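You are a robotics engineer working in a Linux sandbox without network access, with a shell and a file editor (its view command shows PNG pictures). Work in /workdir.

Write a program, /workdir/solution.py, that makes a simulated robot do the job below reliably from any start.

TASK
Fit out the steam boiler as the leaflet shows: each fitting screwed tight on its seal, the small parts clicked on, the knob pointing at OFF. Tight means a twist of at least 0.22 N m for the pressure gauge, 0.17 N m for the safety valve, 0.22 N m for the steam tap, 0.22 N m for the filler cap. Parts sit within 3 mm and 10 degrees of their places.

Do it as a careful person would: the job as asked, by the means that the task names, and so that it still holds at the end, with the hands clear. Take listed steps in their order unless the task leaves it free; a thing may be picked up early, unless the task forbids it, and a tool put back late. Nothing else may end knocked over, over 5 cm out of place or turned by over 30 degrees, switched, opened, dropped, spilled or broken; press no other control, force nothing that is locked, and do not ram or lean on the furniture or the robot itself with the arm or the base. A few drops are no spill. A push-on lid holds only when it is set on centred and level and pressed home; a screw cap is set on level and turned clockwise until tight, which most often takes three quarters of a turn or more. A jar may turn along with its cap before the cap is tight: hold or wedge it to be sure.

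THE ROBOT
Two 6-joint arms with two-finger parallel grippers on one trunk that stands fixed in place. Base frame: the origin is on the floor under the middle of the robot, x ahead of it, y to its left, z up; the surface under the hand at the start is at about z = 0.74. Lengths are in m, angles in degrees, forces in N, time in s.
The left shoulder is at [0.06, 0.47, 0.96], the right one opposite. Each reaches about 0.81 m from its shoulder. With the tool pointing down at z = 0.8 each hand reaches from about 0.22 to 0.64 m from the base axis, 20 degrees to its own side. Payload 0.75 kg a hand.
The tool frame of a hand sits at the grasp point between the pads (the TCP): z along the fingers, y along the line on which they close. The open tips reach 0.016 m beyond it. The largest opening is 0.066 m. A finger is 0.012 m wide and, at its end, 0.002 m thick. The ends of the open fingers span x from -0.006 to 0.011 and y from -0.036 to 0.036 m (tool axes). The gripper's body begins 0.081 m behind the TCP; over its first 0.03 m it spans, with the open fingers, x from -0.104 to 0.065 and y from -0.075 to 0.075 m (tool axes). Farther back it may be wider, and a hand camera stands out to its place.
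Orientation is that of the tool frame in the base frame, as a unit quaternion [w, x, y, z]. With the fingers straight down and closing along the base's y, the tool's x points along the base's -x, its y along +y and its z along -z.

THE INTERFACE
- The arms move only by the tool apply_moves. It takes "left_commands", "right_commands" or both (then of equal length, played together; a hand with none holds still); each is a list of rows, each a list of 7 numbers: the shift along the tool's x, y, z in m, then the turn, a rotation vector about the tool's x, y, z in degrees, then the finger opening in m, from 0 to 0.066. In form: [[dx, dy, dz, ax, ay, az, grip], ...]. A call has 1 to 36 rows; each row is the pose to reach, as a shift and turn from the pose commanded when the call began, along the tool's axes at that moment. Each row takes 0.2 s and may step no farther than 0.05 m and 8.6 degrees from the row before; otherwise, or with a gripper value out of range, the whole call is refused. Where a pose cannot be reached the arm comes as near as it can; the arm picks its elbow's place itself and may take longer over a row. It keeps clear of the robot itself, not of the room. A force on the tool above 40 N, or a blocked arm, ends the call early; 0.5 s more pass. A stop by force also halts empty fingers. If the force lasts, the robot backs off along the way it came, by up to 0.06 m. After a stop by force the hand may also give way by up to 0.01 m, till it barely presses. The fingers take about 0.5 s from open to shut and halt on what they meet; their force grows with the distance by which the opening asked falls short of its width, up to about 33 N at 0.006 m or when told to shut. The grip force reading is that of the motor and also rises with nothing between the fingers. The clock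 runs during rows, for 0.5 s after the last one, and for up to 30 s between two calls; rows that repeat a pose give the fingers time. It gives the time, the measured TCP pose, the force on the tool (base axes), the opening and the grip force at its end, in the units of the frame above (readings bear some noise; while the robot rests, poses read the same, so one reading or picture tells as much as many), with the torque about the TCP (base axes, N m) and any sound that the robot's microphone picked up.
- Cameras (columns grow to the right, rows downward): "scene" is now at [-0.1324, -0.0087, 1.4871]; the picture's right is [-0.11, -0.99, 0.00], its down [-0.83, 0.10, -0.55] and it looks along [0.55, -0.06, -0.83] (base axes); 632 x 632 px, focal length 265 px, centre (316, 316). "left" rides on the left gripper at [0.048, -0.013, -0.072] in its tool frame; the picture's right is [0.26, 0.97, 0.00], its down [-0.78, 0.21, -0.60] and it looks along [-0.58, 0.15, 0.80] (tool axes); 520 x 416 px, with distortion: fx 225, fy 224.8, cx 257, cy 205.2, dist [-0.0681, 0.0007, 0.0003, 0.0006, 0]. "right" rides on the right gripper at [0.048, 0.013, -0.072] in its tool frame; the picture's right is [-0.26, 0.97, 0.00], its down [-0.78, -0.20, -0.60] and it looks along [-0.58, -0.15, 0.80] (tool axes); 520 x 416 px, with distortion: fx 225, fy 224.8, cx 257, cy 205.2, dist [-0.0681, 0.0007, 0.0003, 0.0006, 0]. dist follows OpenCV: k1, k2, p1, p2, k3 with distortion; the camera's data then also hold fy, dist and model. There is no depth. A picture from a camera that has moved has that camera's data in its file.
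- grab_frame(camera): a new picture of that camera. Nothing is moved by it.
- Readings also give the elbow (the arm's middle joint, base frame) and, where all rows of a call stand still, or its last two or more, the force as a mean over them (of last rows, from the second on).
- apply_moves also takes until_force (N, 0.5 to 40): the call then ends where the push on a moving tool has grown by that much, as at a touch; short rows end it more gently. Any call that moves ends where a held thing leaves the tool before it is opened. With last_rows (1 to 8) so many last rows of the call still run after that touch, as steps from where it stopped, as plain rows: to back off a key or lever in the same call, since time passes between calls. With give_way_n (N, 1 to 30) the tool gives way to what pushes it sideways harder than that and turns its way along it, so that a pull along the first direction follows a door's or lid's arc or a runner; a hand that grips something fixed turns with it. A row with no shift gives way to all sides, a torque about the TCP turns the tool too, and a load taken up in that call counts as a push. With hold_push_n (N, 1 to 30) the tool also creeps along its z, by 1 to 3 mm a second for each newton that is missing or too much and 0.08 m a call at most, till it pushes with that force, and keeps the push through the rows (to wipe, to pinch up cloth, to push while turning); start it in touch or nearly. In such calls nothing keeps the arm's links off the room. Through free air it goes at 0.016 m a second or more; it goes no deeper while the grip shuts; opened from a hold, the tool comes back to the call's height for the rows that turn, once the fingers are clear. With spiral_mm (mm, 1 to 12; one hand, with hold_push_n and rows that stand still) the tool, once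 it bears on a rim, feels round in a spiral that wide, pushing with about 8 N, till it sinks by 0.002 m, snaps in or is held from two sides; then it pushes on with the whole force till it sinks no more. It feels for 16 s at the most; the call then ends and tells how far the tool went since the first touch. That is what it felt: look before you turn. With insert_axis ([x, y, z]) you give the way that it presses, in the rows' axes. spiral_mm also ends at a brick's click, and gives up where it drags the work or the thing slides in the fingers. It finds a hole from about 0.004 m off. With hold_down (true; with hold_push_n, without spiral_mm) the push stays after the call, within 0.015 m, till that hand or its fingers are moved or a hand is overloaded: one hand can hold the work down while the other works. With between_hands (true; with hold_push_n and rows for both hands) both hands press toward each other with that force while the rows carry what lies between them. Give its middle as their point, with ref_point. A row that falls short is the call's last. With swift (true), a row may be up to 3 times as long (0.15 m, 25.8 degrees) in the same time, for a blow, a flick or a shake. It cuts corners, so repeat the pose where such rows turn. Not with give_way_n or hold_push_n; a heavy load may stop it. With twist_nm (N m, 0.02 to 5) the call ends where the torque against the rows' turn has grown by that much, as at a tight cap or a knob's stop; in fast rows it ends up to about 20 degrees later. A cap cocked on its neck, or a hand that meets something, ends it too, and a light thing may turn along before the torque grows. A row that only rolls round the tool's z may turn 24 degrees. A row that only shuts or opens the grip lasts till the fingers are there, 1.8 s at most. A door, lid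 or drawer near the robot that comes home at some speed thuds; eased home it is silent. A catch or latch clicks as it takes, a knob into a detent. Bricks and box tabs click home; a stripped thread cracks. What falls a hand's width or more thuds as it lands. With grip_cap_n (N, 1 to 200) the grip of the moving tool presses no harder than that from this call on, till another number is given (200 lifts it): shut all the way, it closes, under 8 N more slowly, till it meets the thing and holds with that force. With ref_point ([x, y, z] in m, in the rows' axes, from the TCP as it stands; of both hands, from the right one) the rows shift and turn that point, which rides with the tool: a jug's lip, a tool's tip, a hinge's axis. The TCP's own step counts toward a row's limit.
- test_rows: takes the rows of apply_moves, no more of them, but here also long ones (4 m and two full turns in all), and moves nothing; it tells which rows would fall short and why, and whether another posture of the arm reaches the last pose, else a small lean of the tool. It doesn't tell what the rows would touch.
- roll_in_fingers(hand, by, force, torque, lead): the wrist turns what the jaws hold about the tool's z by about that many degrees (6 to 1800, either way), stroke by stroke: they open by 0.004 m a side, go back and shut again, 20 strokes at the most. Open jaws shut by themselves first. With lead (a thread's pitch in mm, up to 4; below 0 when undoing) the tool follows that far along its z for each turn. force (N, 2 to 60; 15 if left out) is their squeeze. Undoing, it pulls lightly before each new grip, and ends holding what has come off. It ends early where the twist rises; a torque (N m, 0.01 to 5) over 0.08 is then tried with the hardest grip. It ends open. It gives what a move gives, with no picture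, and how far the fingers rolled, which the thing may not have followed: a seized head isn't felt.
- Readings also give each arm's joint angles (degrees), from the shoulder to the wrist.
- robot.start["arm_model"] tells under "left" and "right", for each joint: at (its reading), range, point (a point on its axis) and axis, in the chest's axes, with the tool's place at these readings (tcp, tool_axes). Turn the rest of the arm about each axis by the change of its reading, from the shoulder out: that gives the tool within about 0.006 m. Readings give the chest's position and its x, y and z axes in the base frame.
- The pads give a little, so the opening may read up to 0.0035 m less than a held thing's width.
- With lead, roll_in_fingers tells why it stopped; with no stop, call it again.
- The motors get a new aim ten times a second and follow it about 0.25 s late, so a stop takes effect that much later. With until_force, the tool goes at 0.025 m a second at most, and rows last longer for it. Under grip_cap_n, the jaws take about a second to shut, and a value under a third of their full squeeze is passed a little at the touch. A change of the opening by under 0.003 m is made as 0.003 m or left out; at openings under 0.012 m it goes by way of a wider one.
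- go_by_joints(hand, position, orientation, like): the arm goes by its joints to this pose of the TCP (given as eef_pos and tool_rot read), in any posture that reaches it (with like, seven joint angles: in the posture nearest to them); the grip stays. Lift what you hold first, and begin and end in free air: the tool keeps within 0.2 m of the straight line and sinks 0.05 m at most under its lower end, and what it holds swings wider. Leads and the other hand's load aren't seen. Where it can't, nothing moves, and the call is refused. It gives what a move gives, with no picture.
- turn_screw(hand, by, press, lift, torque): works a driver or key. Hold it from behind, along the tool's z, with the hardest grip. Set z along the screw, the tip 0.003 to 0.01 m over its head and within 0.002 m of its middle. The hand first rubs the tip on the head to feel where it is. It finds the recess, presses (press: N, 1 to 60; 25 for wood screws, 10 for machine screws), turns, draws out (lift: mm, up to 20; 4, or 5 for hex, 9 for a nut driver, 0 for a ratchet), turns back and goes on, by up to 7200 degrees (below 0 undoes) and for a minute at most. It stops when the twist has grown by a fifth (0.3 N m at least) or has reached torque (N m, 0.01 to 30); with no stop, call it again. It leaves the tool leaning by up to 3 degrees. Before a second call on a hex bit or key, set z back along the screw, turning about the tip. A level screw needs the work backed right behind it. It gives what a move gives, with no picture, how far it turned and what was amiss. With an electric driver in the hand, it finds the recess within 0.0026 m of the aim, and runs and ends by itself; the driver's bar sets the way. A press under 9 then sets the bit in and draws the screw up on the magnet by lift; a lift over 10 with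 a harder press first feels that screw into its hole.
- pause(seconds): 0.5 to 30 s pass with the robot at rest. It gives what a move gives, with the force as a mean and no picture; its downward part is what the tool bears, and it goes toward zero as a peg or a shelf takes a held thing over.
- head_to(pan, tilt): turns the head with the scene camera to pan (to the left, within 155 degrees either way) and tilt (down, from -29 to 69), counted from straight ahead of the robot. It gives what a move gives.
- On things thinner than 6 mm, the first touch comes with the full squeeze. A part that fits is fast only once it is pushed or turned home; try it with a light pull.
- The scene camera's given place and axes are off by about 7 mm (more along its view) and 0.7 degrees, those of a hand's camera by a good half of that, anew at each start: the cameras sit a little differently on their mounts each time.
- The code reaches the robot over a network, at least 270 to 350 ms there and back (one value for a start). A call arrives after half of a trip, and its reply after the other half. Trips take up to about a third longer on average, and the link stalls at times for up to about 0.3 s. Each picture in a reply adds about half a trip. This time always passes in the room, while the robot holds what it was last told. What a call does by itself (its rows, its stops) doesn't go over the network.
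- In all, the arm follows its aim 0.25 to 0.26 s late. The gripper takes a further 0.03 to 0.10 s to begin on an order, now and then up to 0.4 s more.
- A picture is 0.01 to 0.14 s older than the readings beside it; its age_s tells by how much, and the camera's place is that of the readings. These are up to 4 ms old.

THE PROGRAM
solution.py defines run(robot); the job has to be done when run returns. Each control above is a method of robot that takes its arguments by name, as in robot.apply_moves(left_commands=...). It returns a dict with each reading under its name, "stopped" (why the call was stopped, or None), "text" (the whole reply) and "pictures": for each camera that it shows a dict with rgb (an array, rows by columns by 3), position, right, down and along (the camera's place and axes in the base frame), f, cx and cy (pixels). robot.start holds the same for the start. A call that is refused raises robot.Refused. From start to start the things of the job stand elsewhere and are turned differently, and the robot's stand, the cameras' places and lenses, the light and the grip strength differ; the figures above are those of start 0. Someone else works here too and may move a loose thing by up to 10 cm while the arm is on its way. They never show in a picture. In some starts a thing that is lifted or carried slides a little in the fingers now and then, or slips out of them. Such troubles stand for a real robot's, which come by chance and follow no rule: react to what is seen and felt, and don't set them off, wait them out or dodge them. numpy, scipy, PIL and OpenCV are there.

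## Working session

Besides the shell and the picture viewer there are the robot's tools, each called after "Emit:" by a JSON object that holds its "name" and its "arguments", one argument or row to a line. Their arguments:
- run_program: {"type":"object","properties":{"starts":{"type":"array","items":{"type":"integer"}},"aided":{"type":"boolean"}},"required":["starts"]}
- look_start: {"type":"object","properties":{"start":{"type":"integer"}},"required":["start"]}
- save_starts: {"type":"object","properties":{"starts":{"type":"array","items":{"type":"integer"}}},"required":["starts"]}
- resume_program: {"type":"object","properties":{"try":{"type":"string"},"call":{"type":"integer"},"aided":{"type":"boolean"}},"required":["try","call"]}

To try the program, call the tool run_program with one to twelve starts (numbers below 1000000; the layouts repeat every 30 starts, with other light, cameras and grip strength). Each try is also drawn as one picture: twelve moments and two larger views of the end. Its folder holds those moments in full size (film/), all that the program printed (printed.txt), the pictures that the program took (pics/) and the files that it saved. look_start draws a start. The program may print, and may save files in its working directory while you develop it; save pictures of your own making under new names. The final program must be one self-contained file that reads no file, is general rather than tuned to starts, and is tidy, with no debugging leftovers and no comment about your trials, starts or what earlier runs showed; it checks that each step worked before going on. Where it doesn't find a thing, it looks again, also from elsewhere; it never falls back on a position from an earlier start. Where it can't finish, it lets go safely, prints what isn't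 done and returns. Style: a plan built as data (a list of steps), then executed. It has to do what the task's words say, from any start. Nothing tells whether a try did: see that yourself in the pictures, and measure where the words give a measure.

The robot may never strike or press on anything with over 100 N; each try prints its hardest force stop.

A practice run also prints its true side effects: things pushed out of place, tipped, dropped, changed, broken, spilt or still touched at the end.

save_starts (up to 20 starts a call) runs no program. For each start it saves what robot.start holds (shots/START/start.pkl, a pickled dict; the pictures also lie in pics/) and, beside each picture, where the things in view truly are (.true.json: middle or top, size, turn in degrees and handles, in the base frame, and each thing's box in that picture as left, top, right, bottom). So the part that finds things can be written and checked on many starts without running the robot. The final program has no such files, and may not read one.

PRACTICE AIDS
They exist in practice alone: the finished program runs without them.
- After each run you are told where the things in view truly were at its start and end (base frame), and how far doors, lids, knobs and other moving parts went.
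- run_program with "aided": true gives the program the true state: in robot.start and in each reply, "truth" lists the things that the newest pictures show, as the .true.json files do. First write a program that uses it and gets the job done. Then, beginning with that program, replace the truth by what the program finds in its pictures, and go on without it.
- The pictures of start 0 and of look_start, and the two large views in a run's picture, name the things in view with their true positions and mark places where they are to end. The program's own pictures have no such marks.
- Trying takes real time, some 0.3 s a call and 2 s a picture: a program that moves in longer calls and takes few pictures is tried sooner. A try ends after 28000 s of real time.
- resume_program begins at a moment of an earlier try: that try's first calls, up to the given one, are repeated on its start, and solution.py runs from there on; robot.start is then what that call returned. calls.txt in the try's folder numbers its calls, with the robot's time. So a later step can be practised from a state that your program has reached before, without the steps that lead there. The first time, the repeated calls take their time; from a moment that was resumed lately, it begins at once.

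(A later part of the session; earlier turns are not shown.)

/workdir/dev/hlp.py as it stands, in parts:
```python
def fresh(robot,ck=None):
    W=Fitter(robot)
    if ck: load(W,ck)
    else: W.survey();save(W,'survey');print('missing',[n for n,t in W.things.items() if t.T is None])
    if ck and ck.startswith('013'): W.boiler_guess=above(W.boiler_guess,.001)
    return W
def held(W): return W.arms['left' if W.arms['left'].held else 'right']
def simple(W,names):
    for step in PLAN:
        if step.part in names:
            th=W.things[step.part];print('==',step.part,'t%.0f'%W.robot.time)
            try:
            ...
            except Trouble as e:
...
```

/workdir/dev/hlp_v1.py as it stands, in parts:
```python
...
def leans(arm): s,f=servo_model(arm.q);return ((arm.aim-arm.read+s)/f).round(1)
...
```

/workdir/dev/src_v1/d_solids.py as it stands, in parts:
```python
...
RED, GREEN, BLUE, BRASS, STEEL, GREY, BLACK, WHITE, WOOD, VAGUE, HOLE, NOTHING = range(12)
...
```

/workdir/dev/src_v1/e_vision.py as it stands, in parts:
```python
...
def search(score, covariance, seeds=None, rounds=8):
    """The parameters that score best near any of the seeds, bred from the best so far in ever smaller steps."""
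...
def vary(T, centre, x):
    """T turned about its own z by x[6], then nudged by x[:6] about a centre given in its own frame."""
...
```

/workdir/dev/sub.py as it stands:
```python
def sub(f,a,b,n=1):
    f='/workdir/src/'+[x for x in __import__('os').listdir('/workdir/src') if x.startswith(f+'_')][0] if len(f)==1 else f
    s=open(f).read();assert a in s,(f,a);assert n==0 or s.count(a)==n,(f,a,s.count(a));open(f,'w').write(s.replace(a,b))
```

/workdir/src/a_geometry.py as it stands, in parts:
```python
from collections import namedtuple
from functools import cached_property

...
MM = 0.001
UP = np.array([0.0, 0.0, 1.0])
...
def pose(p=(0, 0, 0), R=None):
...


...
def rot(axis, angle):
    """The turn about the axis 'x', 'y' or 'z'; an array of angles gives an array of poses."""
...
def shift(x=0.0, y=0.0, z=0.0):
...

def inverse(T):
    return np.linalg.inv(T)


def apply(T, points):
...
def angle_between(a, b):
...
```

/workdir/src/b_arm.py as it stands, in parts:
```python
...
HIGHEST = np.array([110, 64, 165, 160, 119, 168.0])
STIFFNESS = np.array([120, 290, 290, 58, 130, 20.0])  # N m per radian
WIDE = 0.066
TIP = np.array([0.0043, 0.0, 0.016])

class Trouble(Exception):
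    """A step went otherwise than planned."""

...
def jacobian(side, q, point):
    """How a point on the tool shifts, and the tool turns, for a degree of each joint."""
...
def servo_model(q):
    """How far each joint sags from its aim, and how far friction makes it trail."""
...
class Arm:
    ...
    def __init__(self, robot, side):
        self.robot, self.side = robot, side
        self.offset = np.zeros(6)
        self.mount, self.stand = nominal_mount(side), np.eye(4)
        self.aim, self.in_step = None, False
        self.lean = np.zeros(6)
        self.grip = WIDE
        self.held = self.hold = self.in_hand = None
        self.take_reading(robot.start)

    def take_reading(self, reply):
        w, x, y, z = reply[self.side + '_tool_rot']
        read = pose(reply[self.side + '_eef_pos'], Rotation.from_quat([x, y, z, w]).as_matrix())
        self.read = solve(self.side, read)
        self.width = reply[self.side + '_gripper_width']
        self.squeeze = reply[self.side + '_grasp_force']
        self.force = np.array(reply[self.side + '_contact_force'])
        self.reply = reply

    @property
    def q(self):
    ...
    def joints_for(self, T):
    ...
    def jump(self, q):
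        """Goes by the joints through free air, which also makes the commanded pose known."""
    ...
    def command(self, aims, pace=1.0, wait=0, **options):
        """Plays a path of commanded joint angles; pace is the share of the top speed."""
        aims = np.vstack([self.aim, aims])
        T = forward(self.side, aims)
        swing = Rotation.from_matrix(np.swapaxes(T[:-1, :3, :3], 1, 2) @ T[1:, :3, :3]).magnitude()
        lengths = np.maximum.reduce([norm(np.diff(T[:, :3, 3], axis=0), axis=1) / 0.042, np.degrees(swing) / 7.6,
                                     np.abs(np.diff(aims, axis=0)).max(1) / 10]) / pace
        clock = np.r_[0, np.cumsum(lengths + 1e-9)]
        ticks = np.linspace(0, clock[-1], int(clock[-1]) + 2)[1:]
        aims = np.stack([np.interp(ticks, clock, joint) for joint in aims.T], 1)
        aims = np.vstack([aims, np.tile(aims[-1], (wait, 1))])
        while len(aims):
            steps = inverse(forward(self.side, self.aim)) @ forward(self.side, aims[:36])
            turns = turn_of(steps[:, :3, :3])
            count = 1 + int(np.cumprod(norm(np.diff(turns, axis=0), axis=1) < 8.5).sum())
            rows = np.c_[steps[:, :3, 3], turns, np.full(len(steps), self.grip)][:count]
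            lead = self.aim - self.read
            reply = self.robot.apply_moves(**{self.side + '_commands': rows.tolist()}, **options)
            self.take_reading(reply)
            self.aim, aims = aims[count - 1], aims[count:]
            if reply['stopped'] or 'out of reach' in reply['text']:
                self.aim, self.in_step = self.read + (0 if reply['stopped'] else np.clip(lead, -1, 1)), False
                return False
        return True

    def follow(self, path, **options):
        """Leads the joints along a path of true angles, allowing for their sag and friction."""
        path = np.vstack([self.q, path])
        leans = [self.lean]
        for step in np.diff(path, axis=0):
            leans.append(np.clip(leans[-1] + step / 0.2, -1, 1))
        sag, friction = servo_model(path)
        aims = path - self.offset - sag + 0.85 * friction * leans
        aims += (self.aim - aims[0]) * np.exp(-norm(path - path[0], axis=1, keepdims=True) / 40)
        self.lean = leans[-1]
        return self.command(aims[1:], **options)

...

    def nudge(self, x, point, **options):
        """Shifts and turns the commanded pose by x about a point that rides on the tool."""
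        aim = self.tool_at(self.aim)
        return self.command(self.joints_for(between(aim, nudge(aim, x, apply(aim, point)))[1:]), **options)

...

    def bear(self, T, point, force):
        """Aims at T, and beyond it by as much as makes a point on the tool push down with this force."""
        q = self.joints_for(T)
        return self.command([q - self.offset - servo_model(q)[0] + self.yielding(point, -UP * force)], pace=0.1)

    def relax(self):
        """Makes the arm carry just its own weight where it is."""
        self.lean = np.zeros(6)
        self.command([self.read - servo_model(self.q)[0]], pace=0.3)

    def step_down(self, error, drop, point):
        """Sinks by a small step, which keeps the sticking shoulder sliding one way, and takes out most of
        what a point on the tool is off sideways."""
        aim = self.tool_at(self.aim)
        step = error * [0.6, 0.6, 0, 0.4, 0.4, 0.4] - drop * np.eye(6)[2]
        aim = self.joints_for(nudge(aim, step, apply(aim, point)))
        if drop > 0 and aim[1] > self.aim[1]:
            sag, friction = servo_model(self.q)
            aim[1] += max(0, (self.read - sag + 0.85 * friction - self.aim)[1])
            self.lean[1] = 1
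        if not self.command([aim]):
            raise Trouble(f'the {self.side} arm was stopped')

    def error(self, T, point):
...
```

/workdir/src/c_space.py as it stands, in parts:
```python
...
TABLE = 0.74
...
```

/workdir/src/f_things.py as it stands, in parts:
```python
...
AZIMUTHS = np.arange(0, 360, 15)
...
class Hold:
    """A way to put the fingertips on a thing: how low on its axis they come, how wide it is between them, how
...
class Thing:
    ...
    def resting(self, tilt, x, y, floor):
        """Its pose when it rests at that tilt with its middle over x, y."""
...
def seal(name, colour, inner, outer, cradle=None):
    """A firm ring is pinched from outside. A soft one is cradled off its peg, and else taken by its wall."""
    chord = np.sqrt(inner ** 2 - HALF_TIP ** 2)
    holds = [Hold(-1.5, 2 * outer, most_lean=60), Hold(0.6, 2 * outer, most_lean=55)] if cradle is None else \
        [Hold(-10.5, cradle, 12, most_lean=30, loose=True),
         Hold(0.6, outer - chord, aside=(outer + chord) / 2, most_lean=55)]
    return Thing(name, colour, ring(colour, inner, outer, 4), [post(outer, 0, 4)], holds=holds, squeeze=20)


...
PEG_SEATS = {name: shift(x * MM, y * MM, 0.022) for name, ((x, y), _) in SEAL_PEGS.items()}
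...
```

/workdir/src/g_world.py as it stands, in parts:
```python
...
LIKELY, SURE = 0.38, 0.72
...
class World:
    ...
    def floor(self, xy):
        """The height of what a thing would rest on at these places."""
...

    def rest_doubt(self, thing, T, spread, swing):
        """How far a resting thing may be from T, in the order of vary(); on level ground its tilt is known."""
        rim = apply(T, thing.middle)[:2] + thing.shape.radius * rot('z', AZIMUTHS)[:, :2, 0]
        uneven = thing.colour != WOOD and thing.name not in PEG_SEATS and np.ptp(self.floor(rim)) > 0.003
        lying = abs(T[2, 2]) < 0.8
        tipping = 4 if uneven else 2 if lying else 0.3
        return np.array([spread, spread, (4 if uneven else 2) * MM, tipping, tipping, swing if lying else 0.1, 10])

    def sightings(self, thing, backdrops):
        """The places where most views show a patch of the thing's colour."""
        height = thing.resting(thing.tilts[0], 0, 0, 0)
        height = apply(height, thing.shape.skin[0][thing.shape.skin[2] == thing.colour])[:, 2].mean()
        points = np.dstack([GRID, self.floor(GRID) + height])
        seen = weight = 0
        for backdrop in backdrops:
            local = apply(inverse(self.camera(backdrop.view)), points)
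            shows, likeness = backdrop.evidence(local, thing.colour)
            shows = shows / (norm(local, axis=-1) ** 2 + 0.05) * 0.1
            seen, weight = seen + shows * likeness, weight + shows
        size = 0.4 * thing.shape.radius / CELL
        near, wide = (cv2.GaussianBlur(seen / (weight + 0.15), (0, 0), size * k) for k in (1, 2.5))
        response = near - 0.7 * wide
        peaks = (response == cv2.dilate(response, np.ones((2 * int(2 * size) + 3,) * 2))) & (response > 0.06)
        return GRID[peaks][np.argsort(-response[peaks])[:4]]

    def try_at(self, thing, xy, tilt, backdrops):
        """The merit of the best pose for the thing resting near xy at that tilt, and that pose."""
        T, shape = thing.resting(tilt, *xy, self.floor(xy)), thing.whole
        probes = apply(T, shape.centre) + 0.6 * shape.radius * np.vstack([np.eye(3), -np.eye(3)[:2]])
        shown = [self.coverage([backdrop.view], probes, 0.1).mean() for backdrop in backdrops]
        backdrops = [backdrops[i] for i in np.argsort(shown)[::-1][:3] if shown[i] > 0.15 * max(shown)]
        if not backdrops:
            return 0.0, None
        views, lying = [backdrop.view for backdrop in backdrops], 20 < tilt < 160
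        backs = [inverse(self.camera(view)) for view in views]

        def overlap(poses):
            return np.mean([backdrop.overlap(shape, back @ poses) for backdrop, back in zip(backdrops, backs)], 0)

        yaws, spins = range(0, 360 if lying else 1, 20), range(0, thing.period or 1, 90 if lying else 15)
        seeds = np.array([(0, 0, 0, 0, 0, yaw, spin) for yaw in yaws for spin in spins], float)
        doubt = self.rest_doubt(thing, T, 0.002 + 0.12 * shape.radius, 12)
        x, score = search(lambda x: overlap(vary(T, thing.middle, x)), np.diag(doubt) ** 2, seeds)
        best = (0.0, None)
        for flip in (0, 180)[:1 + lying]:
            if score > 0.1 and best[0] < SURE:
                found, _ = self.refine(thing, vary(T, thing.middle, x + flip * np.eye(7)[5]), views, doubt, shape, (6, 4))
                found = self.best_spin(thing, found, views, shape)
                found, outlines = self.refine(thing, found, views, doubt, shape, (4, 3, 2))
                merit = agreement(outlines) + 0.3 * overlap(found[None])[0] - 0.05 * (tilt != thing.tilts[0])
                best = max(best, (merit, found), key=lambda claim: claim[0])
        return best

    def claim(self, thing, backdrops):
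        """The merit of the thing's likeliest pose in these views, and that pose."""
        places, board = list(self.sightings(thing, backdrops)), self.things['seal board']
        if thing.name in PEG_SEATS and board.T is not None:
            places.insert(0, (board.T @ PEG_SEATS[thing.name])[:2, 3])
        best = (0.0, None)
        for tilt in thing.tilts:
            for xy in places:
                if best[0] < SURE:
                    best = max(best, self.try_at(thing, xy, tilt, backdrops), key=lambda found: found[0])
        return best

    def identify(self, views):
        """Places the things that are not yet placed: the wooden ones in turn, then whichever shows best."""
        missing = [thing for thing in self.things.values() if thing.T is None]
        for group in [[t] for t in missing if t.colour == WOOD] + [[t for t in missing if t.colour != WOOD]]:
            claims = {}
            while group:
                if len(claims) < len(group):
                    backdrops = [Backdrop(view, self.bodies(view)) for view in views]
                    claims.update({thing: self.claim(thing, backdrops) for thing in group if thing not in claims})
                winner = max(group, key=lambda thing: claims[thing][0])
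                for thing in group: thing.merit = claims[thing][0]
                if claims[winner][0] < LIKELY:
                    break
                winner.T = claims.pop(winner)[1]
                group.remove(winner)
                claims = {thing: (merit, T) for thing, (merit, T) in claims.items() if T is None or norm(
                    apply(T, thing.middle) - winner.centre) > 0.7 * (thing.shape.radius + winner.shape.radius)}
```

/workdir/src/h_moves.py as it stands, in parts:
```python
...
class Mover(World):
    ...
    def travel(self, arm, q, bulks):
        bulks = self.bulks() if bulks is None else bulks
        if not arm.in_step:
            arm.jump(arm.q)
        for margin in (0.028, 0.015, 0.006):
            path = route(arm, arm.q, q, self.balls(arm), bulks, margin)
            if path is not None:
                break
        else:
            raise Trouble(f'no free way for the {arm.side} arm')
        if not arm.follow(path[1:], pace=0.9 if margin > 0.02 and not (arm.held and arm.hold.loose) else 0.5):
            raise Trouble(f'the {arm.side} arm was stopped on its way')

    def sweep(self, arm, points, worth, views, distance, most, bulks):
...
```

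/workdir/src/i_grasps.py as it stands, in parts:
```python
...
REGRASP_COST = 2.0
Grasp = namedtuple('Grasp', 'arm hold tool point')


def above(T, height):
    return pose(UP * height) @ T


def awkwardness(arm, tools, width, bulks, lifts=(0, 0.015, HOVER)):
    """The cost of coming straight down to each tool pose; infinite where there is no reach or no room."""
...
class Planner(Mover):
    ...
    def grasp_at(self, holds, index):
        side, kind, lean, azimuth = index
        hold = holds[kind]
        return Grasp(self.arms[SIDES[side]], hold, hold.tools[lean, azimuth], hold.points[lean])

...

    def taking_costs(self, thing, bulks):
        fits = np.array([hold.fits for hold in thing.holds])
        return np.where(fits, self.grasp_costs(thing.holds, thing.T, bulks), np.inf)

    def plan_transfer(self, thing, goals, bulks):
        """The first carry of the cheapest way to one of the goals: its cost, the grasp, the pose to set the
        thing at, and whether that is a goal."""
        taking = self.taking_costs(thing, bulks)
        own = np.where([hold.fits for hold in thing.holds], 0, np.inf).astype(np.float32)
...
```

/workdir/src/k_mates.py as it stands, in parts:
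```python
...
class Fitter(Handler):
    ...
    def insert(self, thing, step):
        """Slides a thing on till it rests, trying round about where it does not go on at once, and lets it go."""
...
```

```bash
cd /workdir && cp -r src dev/src_v2 && cat > /tmp/p.py <<'EOF'
exec(open('/workdir/dev/sub.py').read())
sub('a',"from collections import namedtuple\n","import re\nfrom collections import namedtuple\n")
sub('b',"[120, 290, 290, 58, 130, 20.0]","[120, 200, 400, 58, 200, 20.0]")
sub('b',"TIP = np.array([0.0043, 0.0, 0.016])\n\nclass","TIP = np.array([0.0043, 0.0, 0.016])\n\n\nclass")
sub('b',"        self.held = self.hold = self.in_hand = None\n","        self.held = self.grasp = self.in_hand = None\n")
sub('b',"""        self.reply = reply

""","""        self.stop, self.sound = reply['stopped'] or '', 'heard' in reply['text']
        self.reply = reply

    @property
    def cradling(self):
        return self.held is not None and self.grasp.hold.loose

""")
sub('b',"""            self.aim, aims = aims[count - 1], aims[count:]
            if reply['stopped'] or 'out of reach' in reply['text']:
                self.aim, self.in_step = self.read + (0 if reply['stopped'] else np.clip(lead, -1, 1)), False
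                return False
        return True
""","""            if self.cradling and 'left the tool' in self.stop:  # a cradled ring rattles between the pads
                row = re.search(r'row (\\d+)', self.stop)
                aims, lean = aims[min(int(row[1]) if row else count, len(aims) - 1):], self.lean
                self.jump(self.q)
                self.lean = lean
            elif self.stop or 'out of reach' in reply['text']:
                self.aim, self.in_step = self.read + (0 if self.stop else np.clip(lead, -1, 1)), False
                return False
            else:
                self.aim, aims = aims[count - 1], aims[count:]
        return True

    def insist(self, went):
        if not went:
            raise Trouble(f'the {self.side} arm was stopped: {self.stop or "out of reach"}')
""")
sub('b',"""        sag, friction = servo_model(path)
        aims = path""","""        path, leans = np.insert(path, 1, path[0], 0), np.insert(leans, 1, leans[1], 0)
        sag, friction = servo_model(path)
        aims = path""")
s=open('/workdir/src/b_arm.py').read()
a=s.index('    def nudge(self');b=s.index('    def relax(self')
s=s[:a]+'''    def bear(self, T, point, force):
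        """Aims at T, and beyond it by as much as makes a point on the tool push straight down with this force."""
        q = self.joints_for(T)
        sag, friction = servo_model(q)
        torques = np.degrees(jacobian(self.side, self.q, point)[:3]).T @ (-UP * force)
        lead = np.degrees(torques / STIFFNESS) + 0.85 * friction * np.eye(6)[1]
        return self.command([q - self.offset - sag + lead], pace=0.15)

'''+s[b:]
s=s.replace("""        if not self.command([aim]):
            raise Trouble(f'the {self.side} arm was stopped')
""","        self.insist(self.command([aim]))\n")
s+='''
    def push(self, T, point, hardest=27):
        """Pushes down ever harder, till there is a click or it bears firmly at T; returns the height left
        and whether there was a click."""
        force, left, clicked = 3, -self.error(T, point)[2], False
        while force <= hardest and not clicked:
            went = self.bear(above(T, left - 0.002), point, force)
            before, left, clicked = left, -self.error(T, point)[2], self.sound
            self.report_press(force, T, point)
            if not went or left < -2.5 * MM or left < 0.7 * MM and before - left < 0.3 * MM and force >= 21:
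                break
            force += 3 * (before - left < 2.5 * MM)
        self.relax()
        return left, clicked
'''
open('/workdir/src/b_arm.py','w').write(s)
sub('i','''def above(T, height):
    return pose(UP * height) @ T


''','')
sub('a','''def inverse(T):''','''def above(T, height):
    return shift(z=height) @ T


def inverse(T):''')
sub('i',"Grasp = namedtuple('Grasp', 'arm hold tool point')","Grasp = namedtuple('Grasp', 'arm hold tool point index')")
sub('i',"hold.points[lean])","hold.points[lean], tuple(index))")
sub('i','''    def taking_costs(self, thing, bulks):
        fits = np.array([hold.fits for hold in thing.holds])
''','''    def taking_costs(self, thing, bulks):
        fits = np.array([hold.fits for hold in thing.holds])
        for arm in self.arms.values():
            if arm.held is thing:
                costs = np.full((2,) + fits.shape, np.inf, np.float32)
                costs[arm.grasp.index] = 0
                return costs
''')
sub('h',"""        if not arm.follow(path[1:], pace=0.9 if margin > 0.02 and not (arm.held and arm.hold.loose) else 0.5):
            raise Trouble(f'the {arm.side} arm was stopped on its way')
""","""        arm.insist(arm.follow(path[1:], pace=0.9 if margin > 0.02 and not arm.cradling else 0.5))
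""")
sub('g',"                for thing in group: thing.merit = claims[thing][0]\n","")
sub('g','''    def try_at(self, thing, xy, tilt, backdrops):
        """The merit of the best pose for the thing resting near xy at that tilt, and that pose."""
        T, shape = thing.resting(tilt, *xy, self.floor(xy)), thing.whole
''','''    def try_at(self, thing, T, backdrops):
        """The merit of the best pose for the thing resting about as at T, and that pose."""
        shape, tilt = thing.whole, angle_between(T[:3, 2], UP)
''')
sub('g',"- 0.05 * (tilt != thing.tilts[0])\n                best = max(best, (merit, found), key=lambda claim: claim[0])",
"- 0.05 * (abs(tilt - thing.tilts[0]) > 20)\n                best = max(best, (merit, self.grounded(thing, found, T)), key=lambda claim: claim[0])")
sub('g','''    def sightings(self''','''    def grounded(self, thing, T, rest):
        """T at the height of a resting pose, unless the ground there is uneven."""
        return T if self.uneven(thing, T) else above(T, apply(rest, thing.middle)[2] - apply(T, thing.middle)[2])

    def sightings(self''')
sub('g','''    def rest_doubt(self, thing, T, spread, swing):
        """How far a resting thing may be from T, in the order of vary(); on level ground its tilt is known."""
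        rim = apply(T, thing.middle)[:2] + thing.shape.radius * rot('z', AZIMUTHS)[:, :2, 0]
        uneven = thing.colour != WOOD and thing.name not in PEG_SEATS and np.ptp(self.floor(rim)) > 0.003
        lying = abs(T[2, 2]) < 0.8
''','''    def uneven(self, thing, T):
        rim = apply(T, thing.middle)[:2] + thing.shape.radius * rot('z', AZIMUTHS)[:, :2, 0]
        on_peg = thing.name in PEG_SEATS and abs(T[2, 3] - TABLE - PEG_SEATS[thing.name][2, 3]) < 0.006
        return thing.colour != WOOD and not on_peg and np.ptp(self.floor(rim)) > 0.003

    def rest_doubt(self, thing, T, spread, swing):
        """How far a resting thing may be from T, in the order of vary(); on level ground its tilt is known."""
        uneven, lying = self.uneven(thing, T), abs(T[2, 2]) < 0.8
''')
sub('g','''        places, board = list(self.sightings(thing, backdrops)), self.things['seal board']
        if thing.name in PEG_SEATS and board.T is not None:
            places.insert(0, (board.T @ PEG_SEATS[thing.name])[:2, 3])
        best = (0.0, None)
        for tilt in thing.tilts:
            for xy in places:
                if best[0] < SURE:
                    best = max(best, self.try_at(thing, xy, tilt, backdrops), key=lambda found: found[0])
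        return best
''','''        places, board = self.sightings(thing, backdrops), self.things['seal board']
        starts = [thing.resting(tilt, *xy, self.floor(xy)) for tilt in thing.tilts for xy in places]
        if thing.name in PEG_SEATS and board.T is not None:
            starts.insert(0, board.T @ PEG_SEATS[thing.name])
        best = (0.0, None)
        for T in starts:
            if best[0] < SURE:
                best = max(best, self.try_at(thing, T, backdrops), key=lambda found: found[0])
        return best
''')
sub('f',"[Hold(-1.5, 2 * outer, most_lean=60), Hold(0.6, 2 * outer, most_lean=55)] if","[Hold(0.4, 2 * outer, most_lean=55)] if")
EOF
python3 /tmp/p.py; grep -n "floor(" src/*.py | head -20
```

```text
src/g_world.py:154:    def floor(self, xy):
src/g_world.py:228:        return thing.colour != WOOD and not on_peg and np.ptp(self.floor(rim)) > 0.003
src/g_world.py:244:        points = np.dstack([GRID, self.floor(GRID) + height])
src/g_world.py:288:        starts = [thing.resting(tilt, *xy, self.floor(xy)) for tilt in thing.tilts for xy in places]
src/h_moves.py:63:        table = np.c_[SURVEY_POINTS, self.floor(SURVEY_POINTS) + 0.015]
```

```bash
cd /workdir && wc -l src/*.py dev/rec.py dev/hlp.py && cat src/a_geometry.py src/b_arm.py
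```

```text
   108 src/a_geometry.py
   234 src/b_arm.py
   130 src/c_space.py
   131 src/d_solids.py
   210 src/e_vision.py
   172 src/f_things.py
   312 src/g_world.py
    78 src/h_moves.py
   110 src/i_grasps.py
   146 src/j_hands.py
   145 src/k_mates.py
    23 src/l_plan.py
    71 dev/rec.py
    19 dev/hlp.py
  1889 total
import re
from collections import namedtuple
from functools import cached_property

import cv2
import numpy as np
from scipy.spatial import ConvexHull
from scipy.spatial.transform import Rotation

# ---------------------------------------------------------------------------- rigid geometry
# Poses are 4x4 matrices, lengths are in metres and angles in degrees.

MM = 0.001
UP = np.array([0.0, 0.0, 1.0])
norm = np.linalg.norm


def unit(v):
    return np.asarray(v, float) / np.maximum(norm(v, axis=-1, keepdims=True), 1e-12)


def ramp(value, low, high):
    return np.clip((value - low) / (high - low), 0, 1)


def turn(vector):
    return Rotation.from_rotvec(np.radians(vector)).as_matrix()


def turn_of(R):
    return Rotation.from_matrix(R).as_rotvec(degrees=True)


def pose(p=(0, 0, 0), R=None):
    T = np.eye(4)
    T[:3, 3] = p
    if R is not None:
        T[:3, :3] = R
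    return T


def identities(shape):
    return np.tile(np.eye(4), shape + (1, 1))


def rot(axis, angle):
    """The turn about the axis 'x', 'y' or 'z'; an array of angles gives an array of poses."""
    i, j = {'x': (1, 2), 'y': (2, 0), 'z': (0, 1)}[axis]
    T = identities(np.shape(angle))
    T[..., i, i] = T[..., j, j] = np.cos(np.radians(angle))
    T[..., j, i] = np.sin(np.radians(angle))
    T[..., i, j] = -T[..., j, i]
    return T


def shift(x=0.0, y=0.0, z=0.0):
    T = identities(np.broadcast(x, y, z).shape)
    T[..., 0, 3], T[..., 1, 3], T[..., 2, 3] = x, y, z
    return T


def above(T, height):
    return shift(z=height) @ T


def inverse(T):
    return np.linalg.inv(T)


def apply(T, points):
    points = np.asarray(points, float)
    if points.ndim == 1:
        return T[..., :3, :3] @ points + T[..., :3, 3]
    return points @ np.swapaxes(T[..., :3, :3], -1, -2) + T[..., None, :3, 3]


def nudge(T, x, centre=None):
    """T shifted by x[:3] and turned by x[3:] about a centre, all in the outer frame."""
    x = np.asarray(x, float)
    centre = T[:3, 3] if centre is None else centre
    move = identities(x.shape[:-1])
    move[..., :3, :3] = turn(x[..., 3:6])
    move[..., :3, 3] = centre + x[..., :3] - move[..., :3, :3] @ centre
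    return move @ T


def gap(A, B):
    """The nudge that takes pose B to pose A."""
    return np.r_[A[:3, 3] - B[:3, 3], turn_of(A[:3, :3] @ B[:3, :3].T)]


def between(A, B, step=0.006, swing=3.0):
    """Poses along the straight way from A to B, both included."""
    x = gap(B, A)
    count = int(max(norm(x[:3]) / step, norm(x[3:]) / swing)) + 2
    return nudge(A, np.linspace(0, 1, count)[:, None] * x)


def wrap(angle, period=360.0):
    return (angle + period / 2) % period - period / 2


def heading(v):
    return np.degrees(np.arctan2(v[..., 1], v[..., 0]))


def angle_between(a, b):
    return np.degrees(np.arccos(np.clip((unit(a) * unit(b)).sum(-1), -1, 1)))


# ---------------------------------------------------------------------------- the arms
# Joints: waist, shoulder, elbow, forearm roll, wrist pitch, wrist roll.

SIDES = ('left', 'right')
SIGN = {'left': 1, 'right': -1}
SHOULDER = {side: np.array([0.06, 0.47 * SIGN[side], 0.96]) for side in SIDES}
UPPER_ARM, CRANK, FOREARM, HAND = np.hypot(0.3, 0.06), np.degrees(np.arctan2(0.06, 0.3)), 0.3, 0.2
LOWEST = np.array([-110, -70, 34, -160, 15, -168.0])
HIGHEST = np.array([110, 64, 165, 160, 119, 168.0])
STIFFNESS = np.array([120, 200, 400, 58, 200, 20.0])  # N m per radian
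WIDE = 0.066
TIP = np.array([0.0043, 0.0, 0.016])


class Trouble(Exception):
    """A step went otherwise than planned."""


def forward(side, q):
    """The tool pose at joint angles q."""
    q = np.moveaxis(np.asarray(q, float), -1, 0)
    return (shift(*SHOULDER[side]) @ rot('z', q[0]) @ rot('y', q[1]) @ shift(0.06, 0, 0.3) @ rot('y', q[2])
            @ shift(z=FOREARM) @ rot('z', q[3]) @ rot('y', q[4]) @ rot('z', q[5]) @ shift(z=HAND))


def solve(side, T):
    """The joint angles for tool pose T, with the elbow up and the wrist bent down."""
    wrist = T[..., :3, 3] - HAND * T[..., :3, 2] - SHOULDER[side]
    cosine = ((wrist ** 2).sum(-1) - UPPER_ARM ** 2 - FOREARM ** 2) / (2 * UPPER_ARM * FOREARM)
    bend = np.arccos(np.clip(cosine, -1, 1))
    pitch = np.arctan2(norm(wrist[..., :2], axis=-1), wrist[..., 2]) \
        - np.arctan2(FOREARM * np.sin(bend), UPPER_ARM + FOREARM * np.cos(bend))
    waist, shoulder, elbow = heading(wrist), np.degrees(pitch) - CRANK, np.degrees(bend) + CRANK
    M = rot('y', -shoulder - elbow) @ rot('z', -waist) @ T
    return np.stack([waist, shoulder, elbow, heading(M[..., :2, 2]), angle_between(M[..., :3, 2], UP),
                     heading(M[..., 2, :2] * [-1, 1])], -1)


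def slack(q):
    """Degrees left to the nearest working limit of a joint; negative beyond one."""
    return np.minimum(q - LOWEST, HIGHEST - q).min(-1)


def jacobian(side, q, point):
    """How a point on the tool shifts, and the tool turns, for a degree of each joint."""
    T = forward(side, np.vstack([q, q + 0.01 * np.eye(6)])) @ pose(point)
    return np.stack([gap(moved, T[0]) * 100 for moved in T[1:]], 1)


def nominal_mount(side):
    s = SIGN[side]
    axes = np.array([[0.2572 * s, 0.9663, 0], [-0.7755, 0.2064 * s, -0.5966], [-0.5765, 0.1534 * s, 0.8026]])
    return pose([0.048, -0.013 * s, -0.072], Rotation.from_matrix(axes.T).as_matrix())


def servo_model(q):
    """How far each joint sags from its aim, and how far friction makes it trail."""
    _, shoulder, elbow, roll, pitch, _ = np.moveaxis(np.radians(q), -1, 0)
    sine, cosine = np.sin(shoulder + elbow), np.cos(shoulder + elbow)
    upper, fore, one = 0.06 * np.cos(shoulder) + 0.3 * np.sin(shoulder), 0.3 * sine, np.ones(np.shape(roll))
    hand = HAND * (sine * np.cos(pitch) + cosine * np.sin(pitch) * np.cos(roll))
    sag = [0 * one, 0.03 + 3.83 * upper + 2.31 * fore + 1.71 * hand, -0.35 + 2.43 * fore + 0.19 * hand,
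           -2.7 * HAND * sine * np.sin(pitch) * np.sin(roll), 1.2 * hand, 0 * one]
    friction = [0.12 * one, 0.5 + 1.46 * upper + 1.36 * fore + 0.51 * hand, 0.05 + 1.68 * fore - 1.92 * hand,
                0.2 * one, 0.3 * one, 0.25 * one]
    return np.stack(sag, -1), np.stack(friction, -1)


class Arm:
    """One arm: what it was told, what it reads, and where it truly is."""

    def __init__(self, robot, side):
        self.robot, self.side = robot, side
        self.offset = np.zeros(6)
        self.mount, self.stand = nominal_mount(side), np.eye(4)
        self.aim, self.in_step = None, False
        self.lean = np.zeros(6)
        self.grip = WIDE
        self.held = self.grasp = self.in_hand = None
        self.take_reading(robot.start)

    def take_reading(self, reply):
        w, x, y, z = reply[self.side + '_tool_rot']
        read = pose(reply[self.side + '_eef_pos'], Rotation.from_quat([x, y, z, w]).as_matrix())
        self.read = solve(self.side, read)
        self.width = reply[self.side + '_gripper_width']
        self.squeeze = reply[self.side + '_grasp_force']
        self.force = np.array(reply[self.side + '_contact_force'])
        self.stop, self.sound = reply['stopped'] or '', 'heard' in reply['text']
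        self.reply = reply

    @property
    def cradling(self):
        return self.held is not None and self.grasp.hold.loose

    @property
    def q(self):
        return self.read + self.offset

    @property
    def tool(self):
        return self.tool_at(self.q)

    def tool_at(self, q):
        return self.stand @ forward(self.side, q)

    def joints_for(self, T):
        return solve(self.side, inverse(self.stand) @ T)

    def jump(self, q):
        """Goes by the joints through free air, which also makes the commanded pose known."""
        aim = q - self.offset - servo_model(q)[0]
        T = forward(self.side, aim)
        x, y, z, w = Rotation.from_matrix(T[:3, :3]).as_quat()
        like = np.insert(aim * [-SIGN[self.side], 1, 1, -SIGN[self.side], 1, -SIGN[self.side]], 2, 0)
        self.take_reading(self.robot.go_by_joints(hand=self.side, position=T[:3, 3].tolist(),
                                                  orientation=[w, x, y, z], like=like.tolist()))
        self.aim, self.in_step, self.lean = aim, True, np.zeros(6)

    def command(self, aims, pace=1.0, wait=0, **options):
        """Plays a path of commanded joint angles; pace is the share of the top speed."""
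        aims = np.vstack([self.aim, aims])
        T = forward(self.side, aims)
        swing = Rotation.from_matrix(np.swapaxes(T[:-1, :3, :3], 1, 2) @ T[1:, :3, :3]).magnitude()
        lengths = np.maximum.reduce([norm(np.diff(T[:, :3, 3], axis=0), axis=1) / 0.042, np.degrees(swing) / 7.6,
                                     np.abs(np.diff(aims, axis=0)).max(1) / 10]) / pace
        clock = np.r_[0, np.cumsum(lengths + 1e-9)]
        ticks = np.linspace(0, clock[-1], int(clock[-1]) + 2)[1:]
        aims = np.stack([np.interp(ticks, clock, joint) for joint in aims.T], 1)
        aims = np.vstack([aims, np.tile(aims[-1], (wait, 1))])
        while len(aims):
            steps = inverse(forward(self.side, self.aim)) @ forward(self.side, aims[:36])
            turns = turn_of(steps[:, :3, :3])
            count = 1 + int(np.cumprod(norm(np.diff(turns, axis=0), axis=1) < 8.5).sum())
            rows = np.c_[steps[:, :3, 3], turns, np.full(len(steps), self.grip)][:count]
            lead = self.aim - self.read
            reply = self.robot.apply_moves(**{self.side + '_commands': rows.tolist()}, **options)
            self.take_reading(reply)
            if self.cradling and 'left the tool' in self.stop:  # a cradled ring rattles between the pads
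                row = re.search(r'row (\d+)', self.stop)
                aims, lean = aims[min(int(row[1]) if row else count, len(aims) - 1):], self.lean
                self.jump(self.q)
                self.lean = lean
            elif self.stop or 'out of reach' in reply['text']:
                self.aim, self.in_step = self.read + (0 if self.stop else np.clip(lead, -1, 1)), False
                return False
            else:
                self.aim, aims = aims[count - 1], aims[count:]
        return True

    def insist(self, went):
        if not went:
            raise Trouble(f'the {self.side} arm was stopped: {self.stop or "out of reach"}')

    def follow(self, path, **options):
        """Leads the joints along a path of true angles, allowing for their sag and friction."""
        path = np.vstack([self.q, path])
        leans = [self.lean]
        for step in np.diff(path, axis=0):
            leans.append(np.clip(leans[-1] + step / 0.2, -1, 1))
        path, leans = np.insert(path, 1, path[0], 0), np.insert(leans, 1, leans[1], 0)
        sag, friction = servo_model(path)
        aims = path - self.offset - sag + 0.85 * friction * leans
        aims += (self.aim - aims[0]) * np.exp(-norm(path - path[0], axis=1, keepdims=True) / 40)
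        self.lean = leans[-1]
        return self.command(aims[1:], **options)

    def slide(self, T, **options):
        """Moves the tool along a straight line."""
        path = self.joints_for(between(self.tool, T)[1:])
        if slack(path).min() < -5:
            raise Trouble('the arm cannot reach that far')
        return self.follow(path, **options)

    def bear(self, T, point, force):
        """Aims at T, and beyond it by as much as makes a point on the tool push straight down with this force."""
        q = self.joints_for(T)
        sag, friction = servo_model(q)
        torques = np.degrees(jacobian(self.side, self.q, point)[:3]).T @ (-UP * force)
        lead = np.degrees(torques / STIFFNESS) + 0.85 * friction * np.eye(6)[1]
        return self.command([q - self.offset - sag + lead], pace=0.15)

    def relax(self):
        """Makes the arm carry just its own weight where it is."""
        self.lean = np.zeros(6)
        self.command([self.read - servo_model(self.q)[0]], pace=0.3)

    def step_down(self, error, drop, point):
        """Sinks by a small step, which keeps the sticking shoulder sliding one way, and takes out most of
        what a point on the tool is off sideways."""
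        aim = self.tool_at(self.aim)
        step = error * [0.6, 0.6, 0, 0.4, 0.4, 0.4] - drop * np.eye(6)[2]
        aim = self.joints_for(nudge(aim, step, apply(aim, point)))
        if drop > 0 and aim[1] > self.aim[1]:
            sag, friction = servo_model(self.q)
            aim[1] += max(0, (self.read - sag + 0.85 * friction - self.aim)[1])
            self.lean[1] = 1
        self.insist(self.command([aim]))

    def error(self, T, point):
        return gap(T @ pose(point), self.tool @ pose(point))

    def home_in(self, T, point, across=0.6 * MM, tries=10):
        """Comes down on T till a point on the tool is no farther off sideways than that."""
        for _ in range(tries):
            error = self.error(T, point)
            if error[2] > -1.0 * MM and norm(error[:2]) < across:
                return True
            self.step_down(error, np.clip(-0.65 * error[2], 0, (6 if error[2] < -0.012 else 3.5) * MM), point)
        return False

    def sink(self, T, point, patience=3):
        """Sinks toward T till it is there or bears lightly on something; returns the height left."""
        heights = [-self.error(T, point)[2]]
        while heights[-1] > 0.5 * MM and (len(heights) <= patience or heights[-1 - patience] - heights[-1] > 1.5 * MM):
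            self.step_down(self.error(T, point), 2.5 * MM, point)
            heights.append(-self.error(T, point)[2])
        return heights[-1]

    def push(self, T, point, hardest=27):
        """Pushes down ever harder, till there is a click or it bears firmly at T; returns the height left
        and whether there was a click."""
        force, left, clicked = 3, -self.error(T, point)[2], False
        while force <= hardest and not clicked:
            went = self.bear(above(T, left - 0.002), point, force)
            before, left, clicked = left, -self.error(T, point)[2], self.sound
            self.report_press(force, T, point)
            if not went or left < -2.5 * MM or left < 0.7 * MM and before - left < 0.3 * MM and force >= 21:
                break
            force += 3 * (before - left < 2.5 * MM)
        self.relax()
        return left, clicked
```

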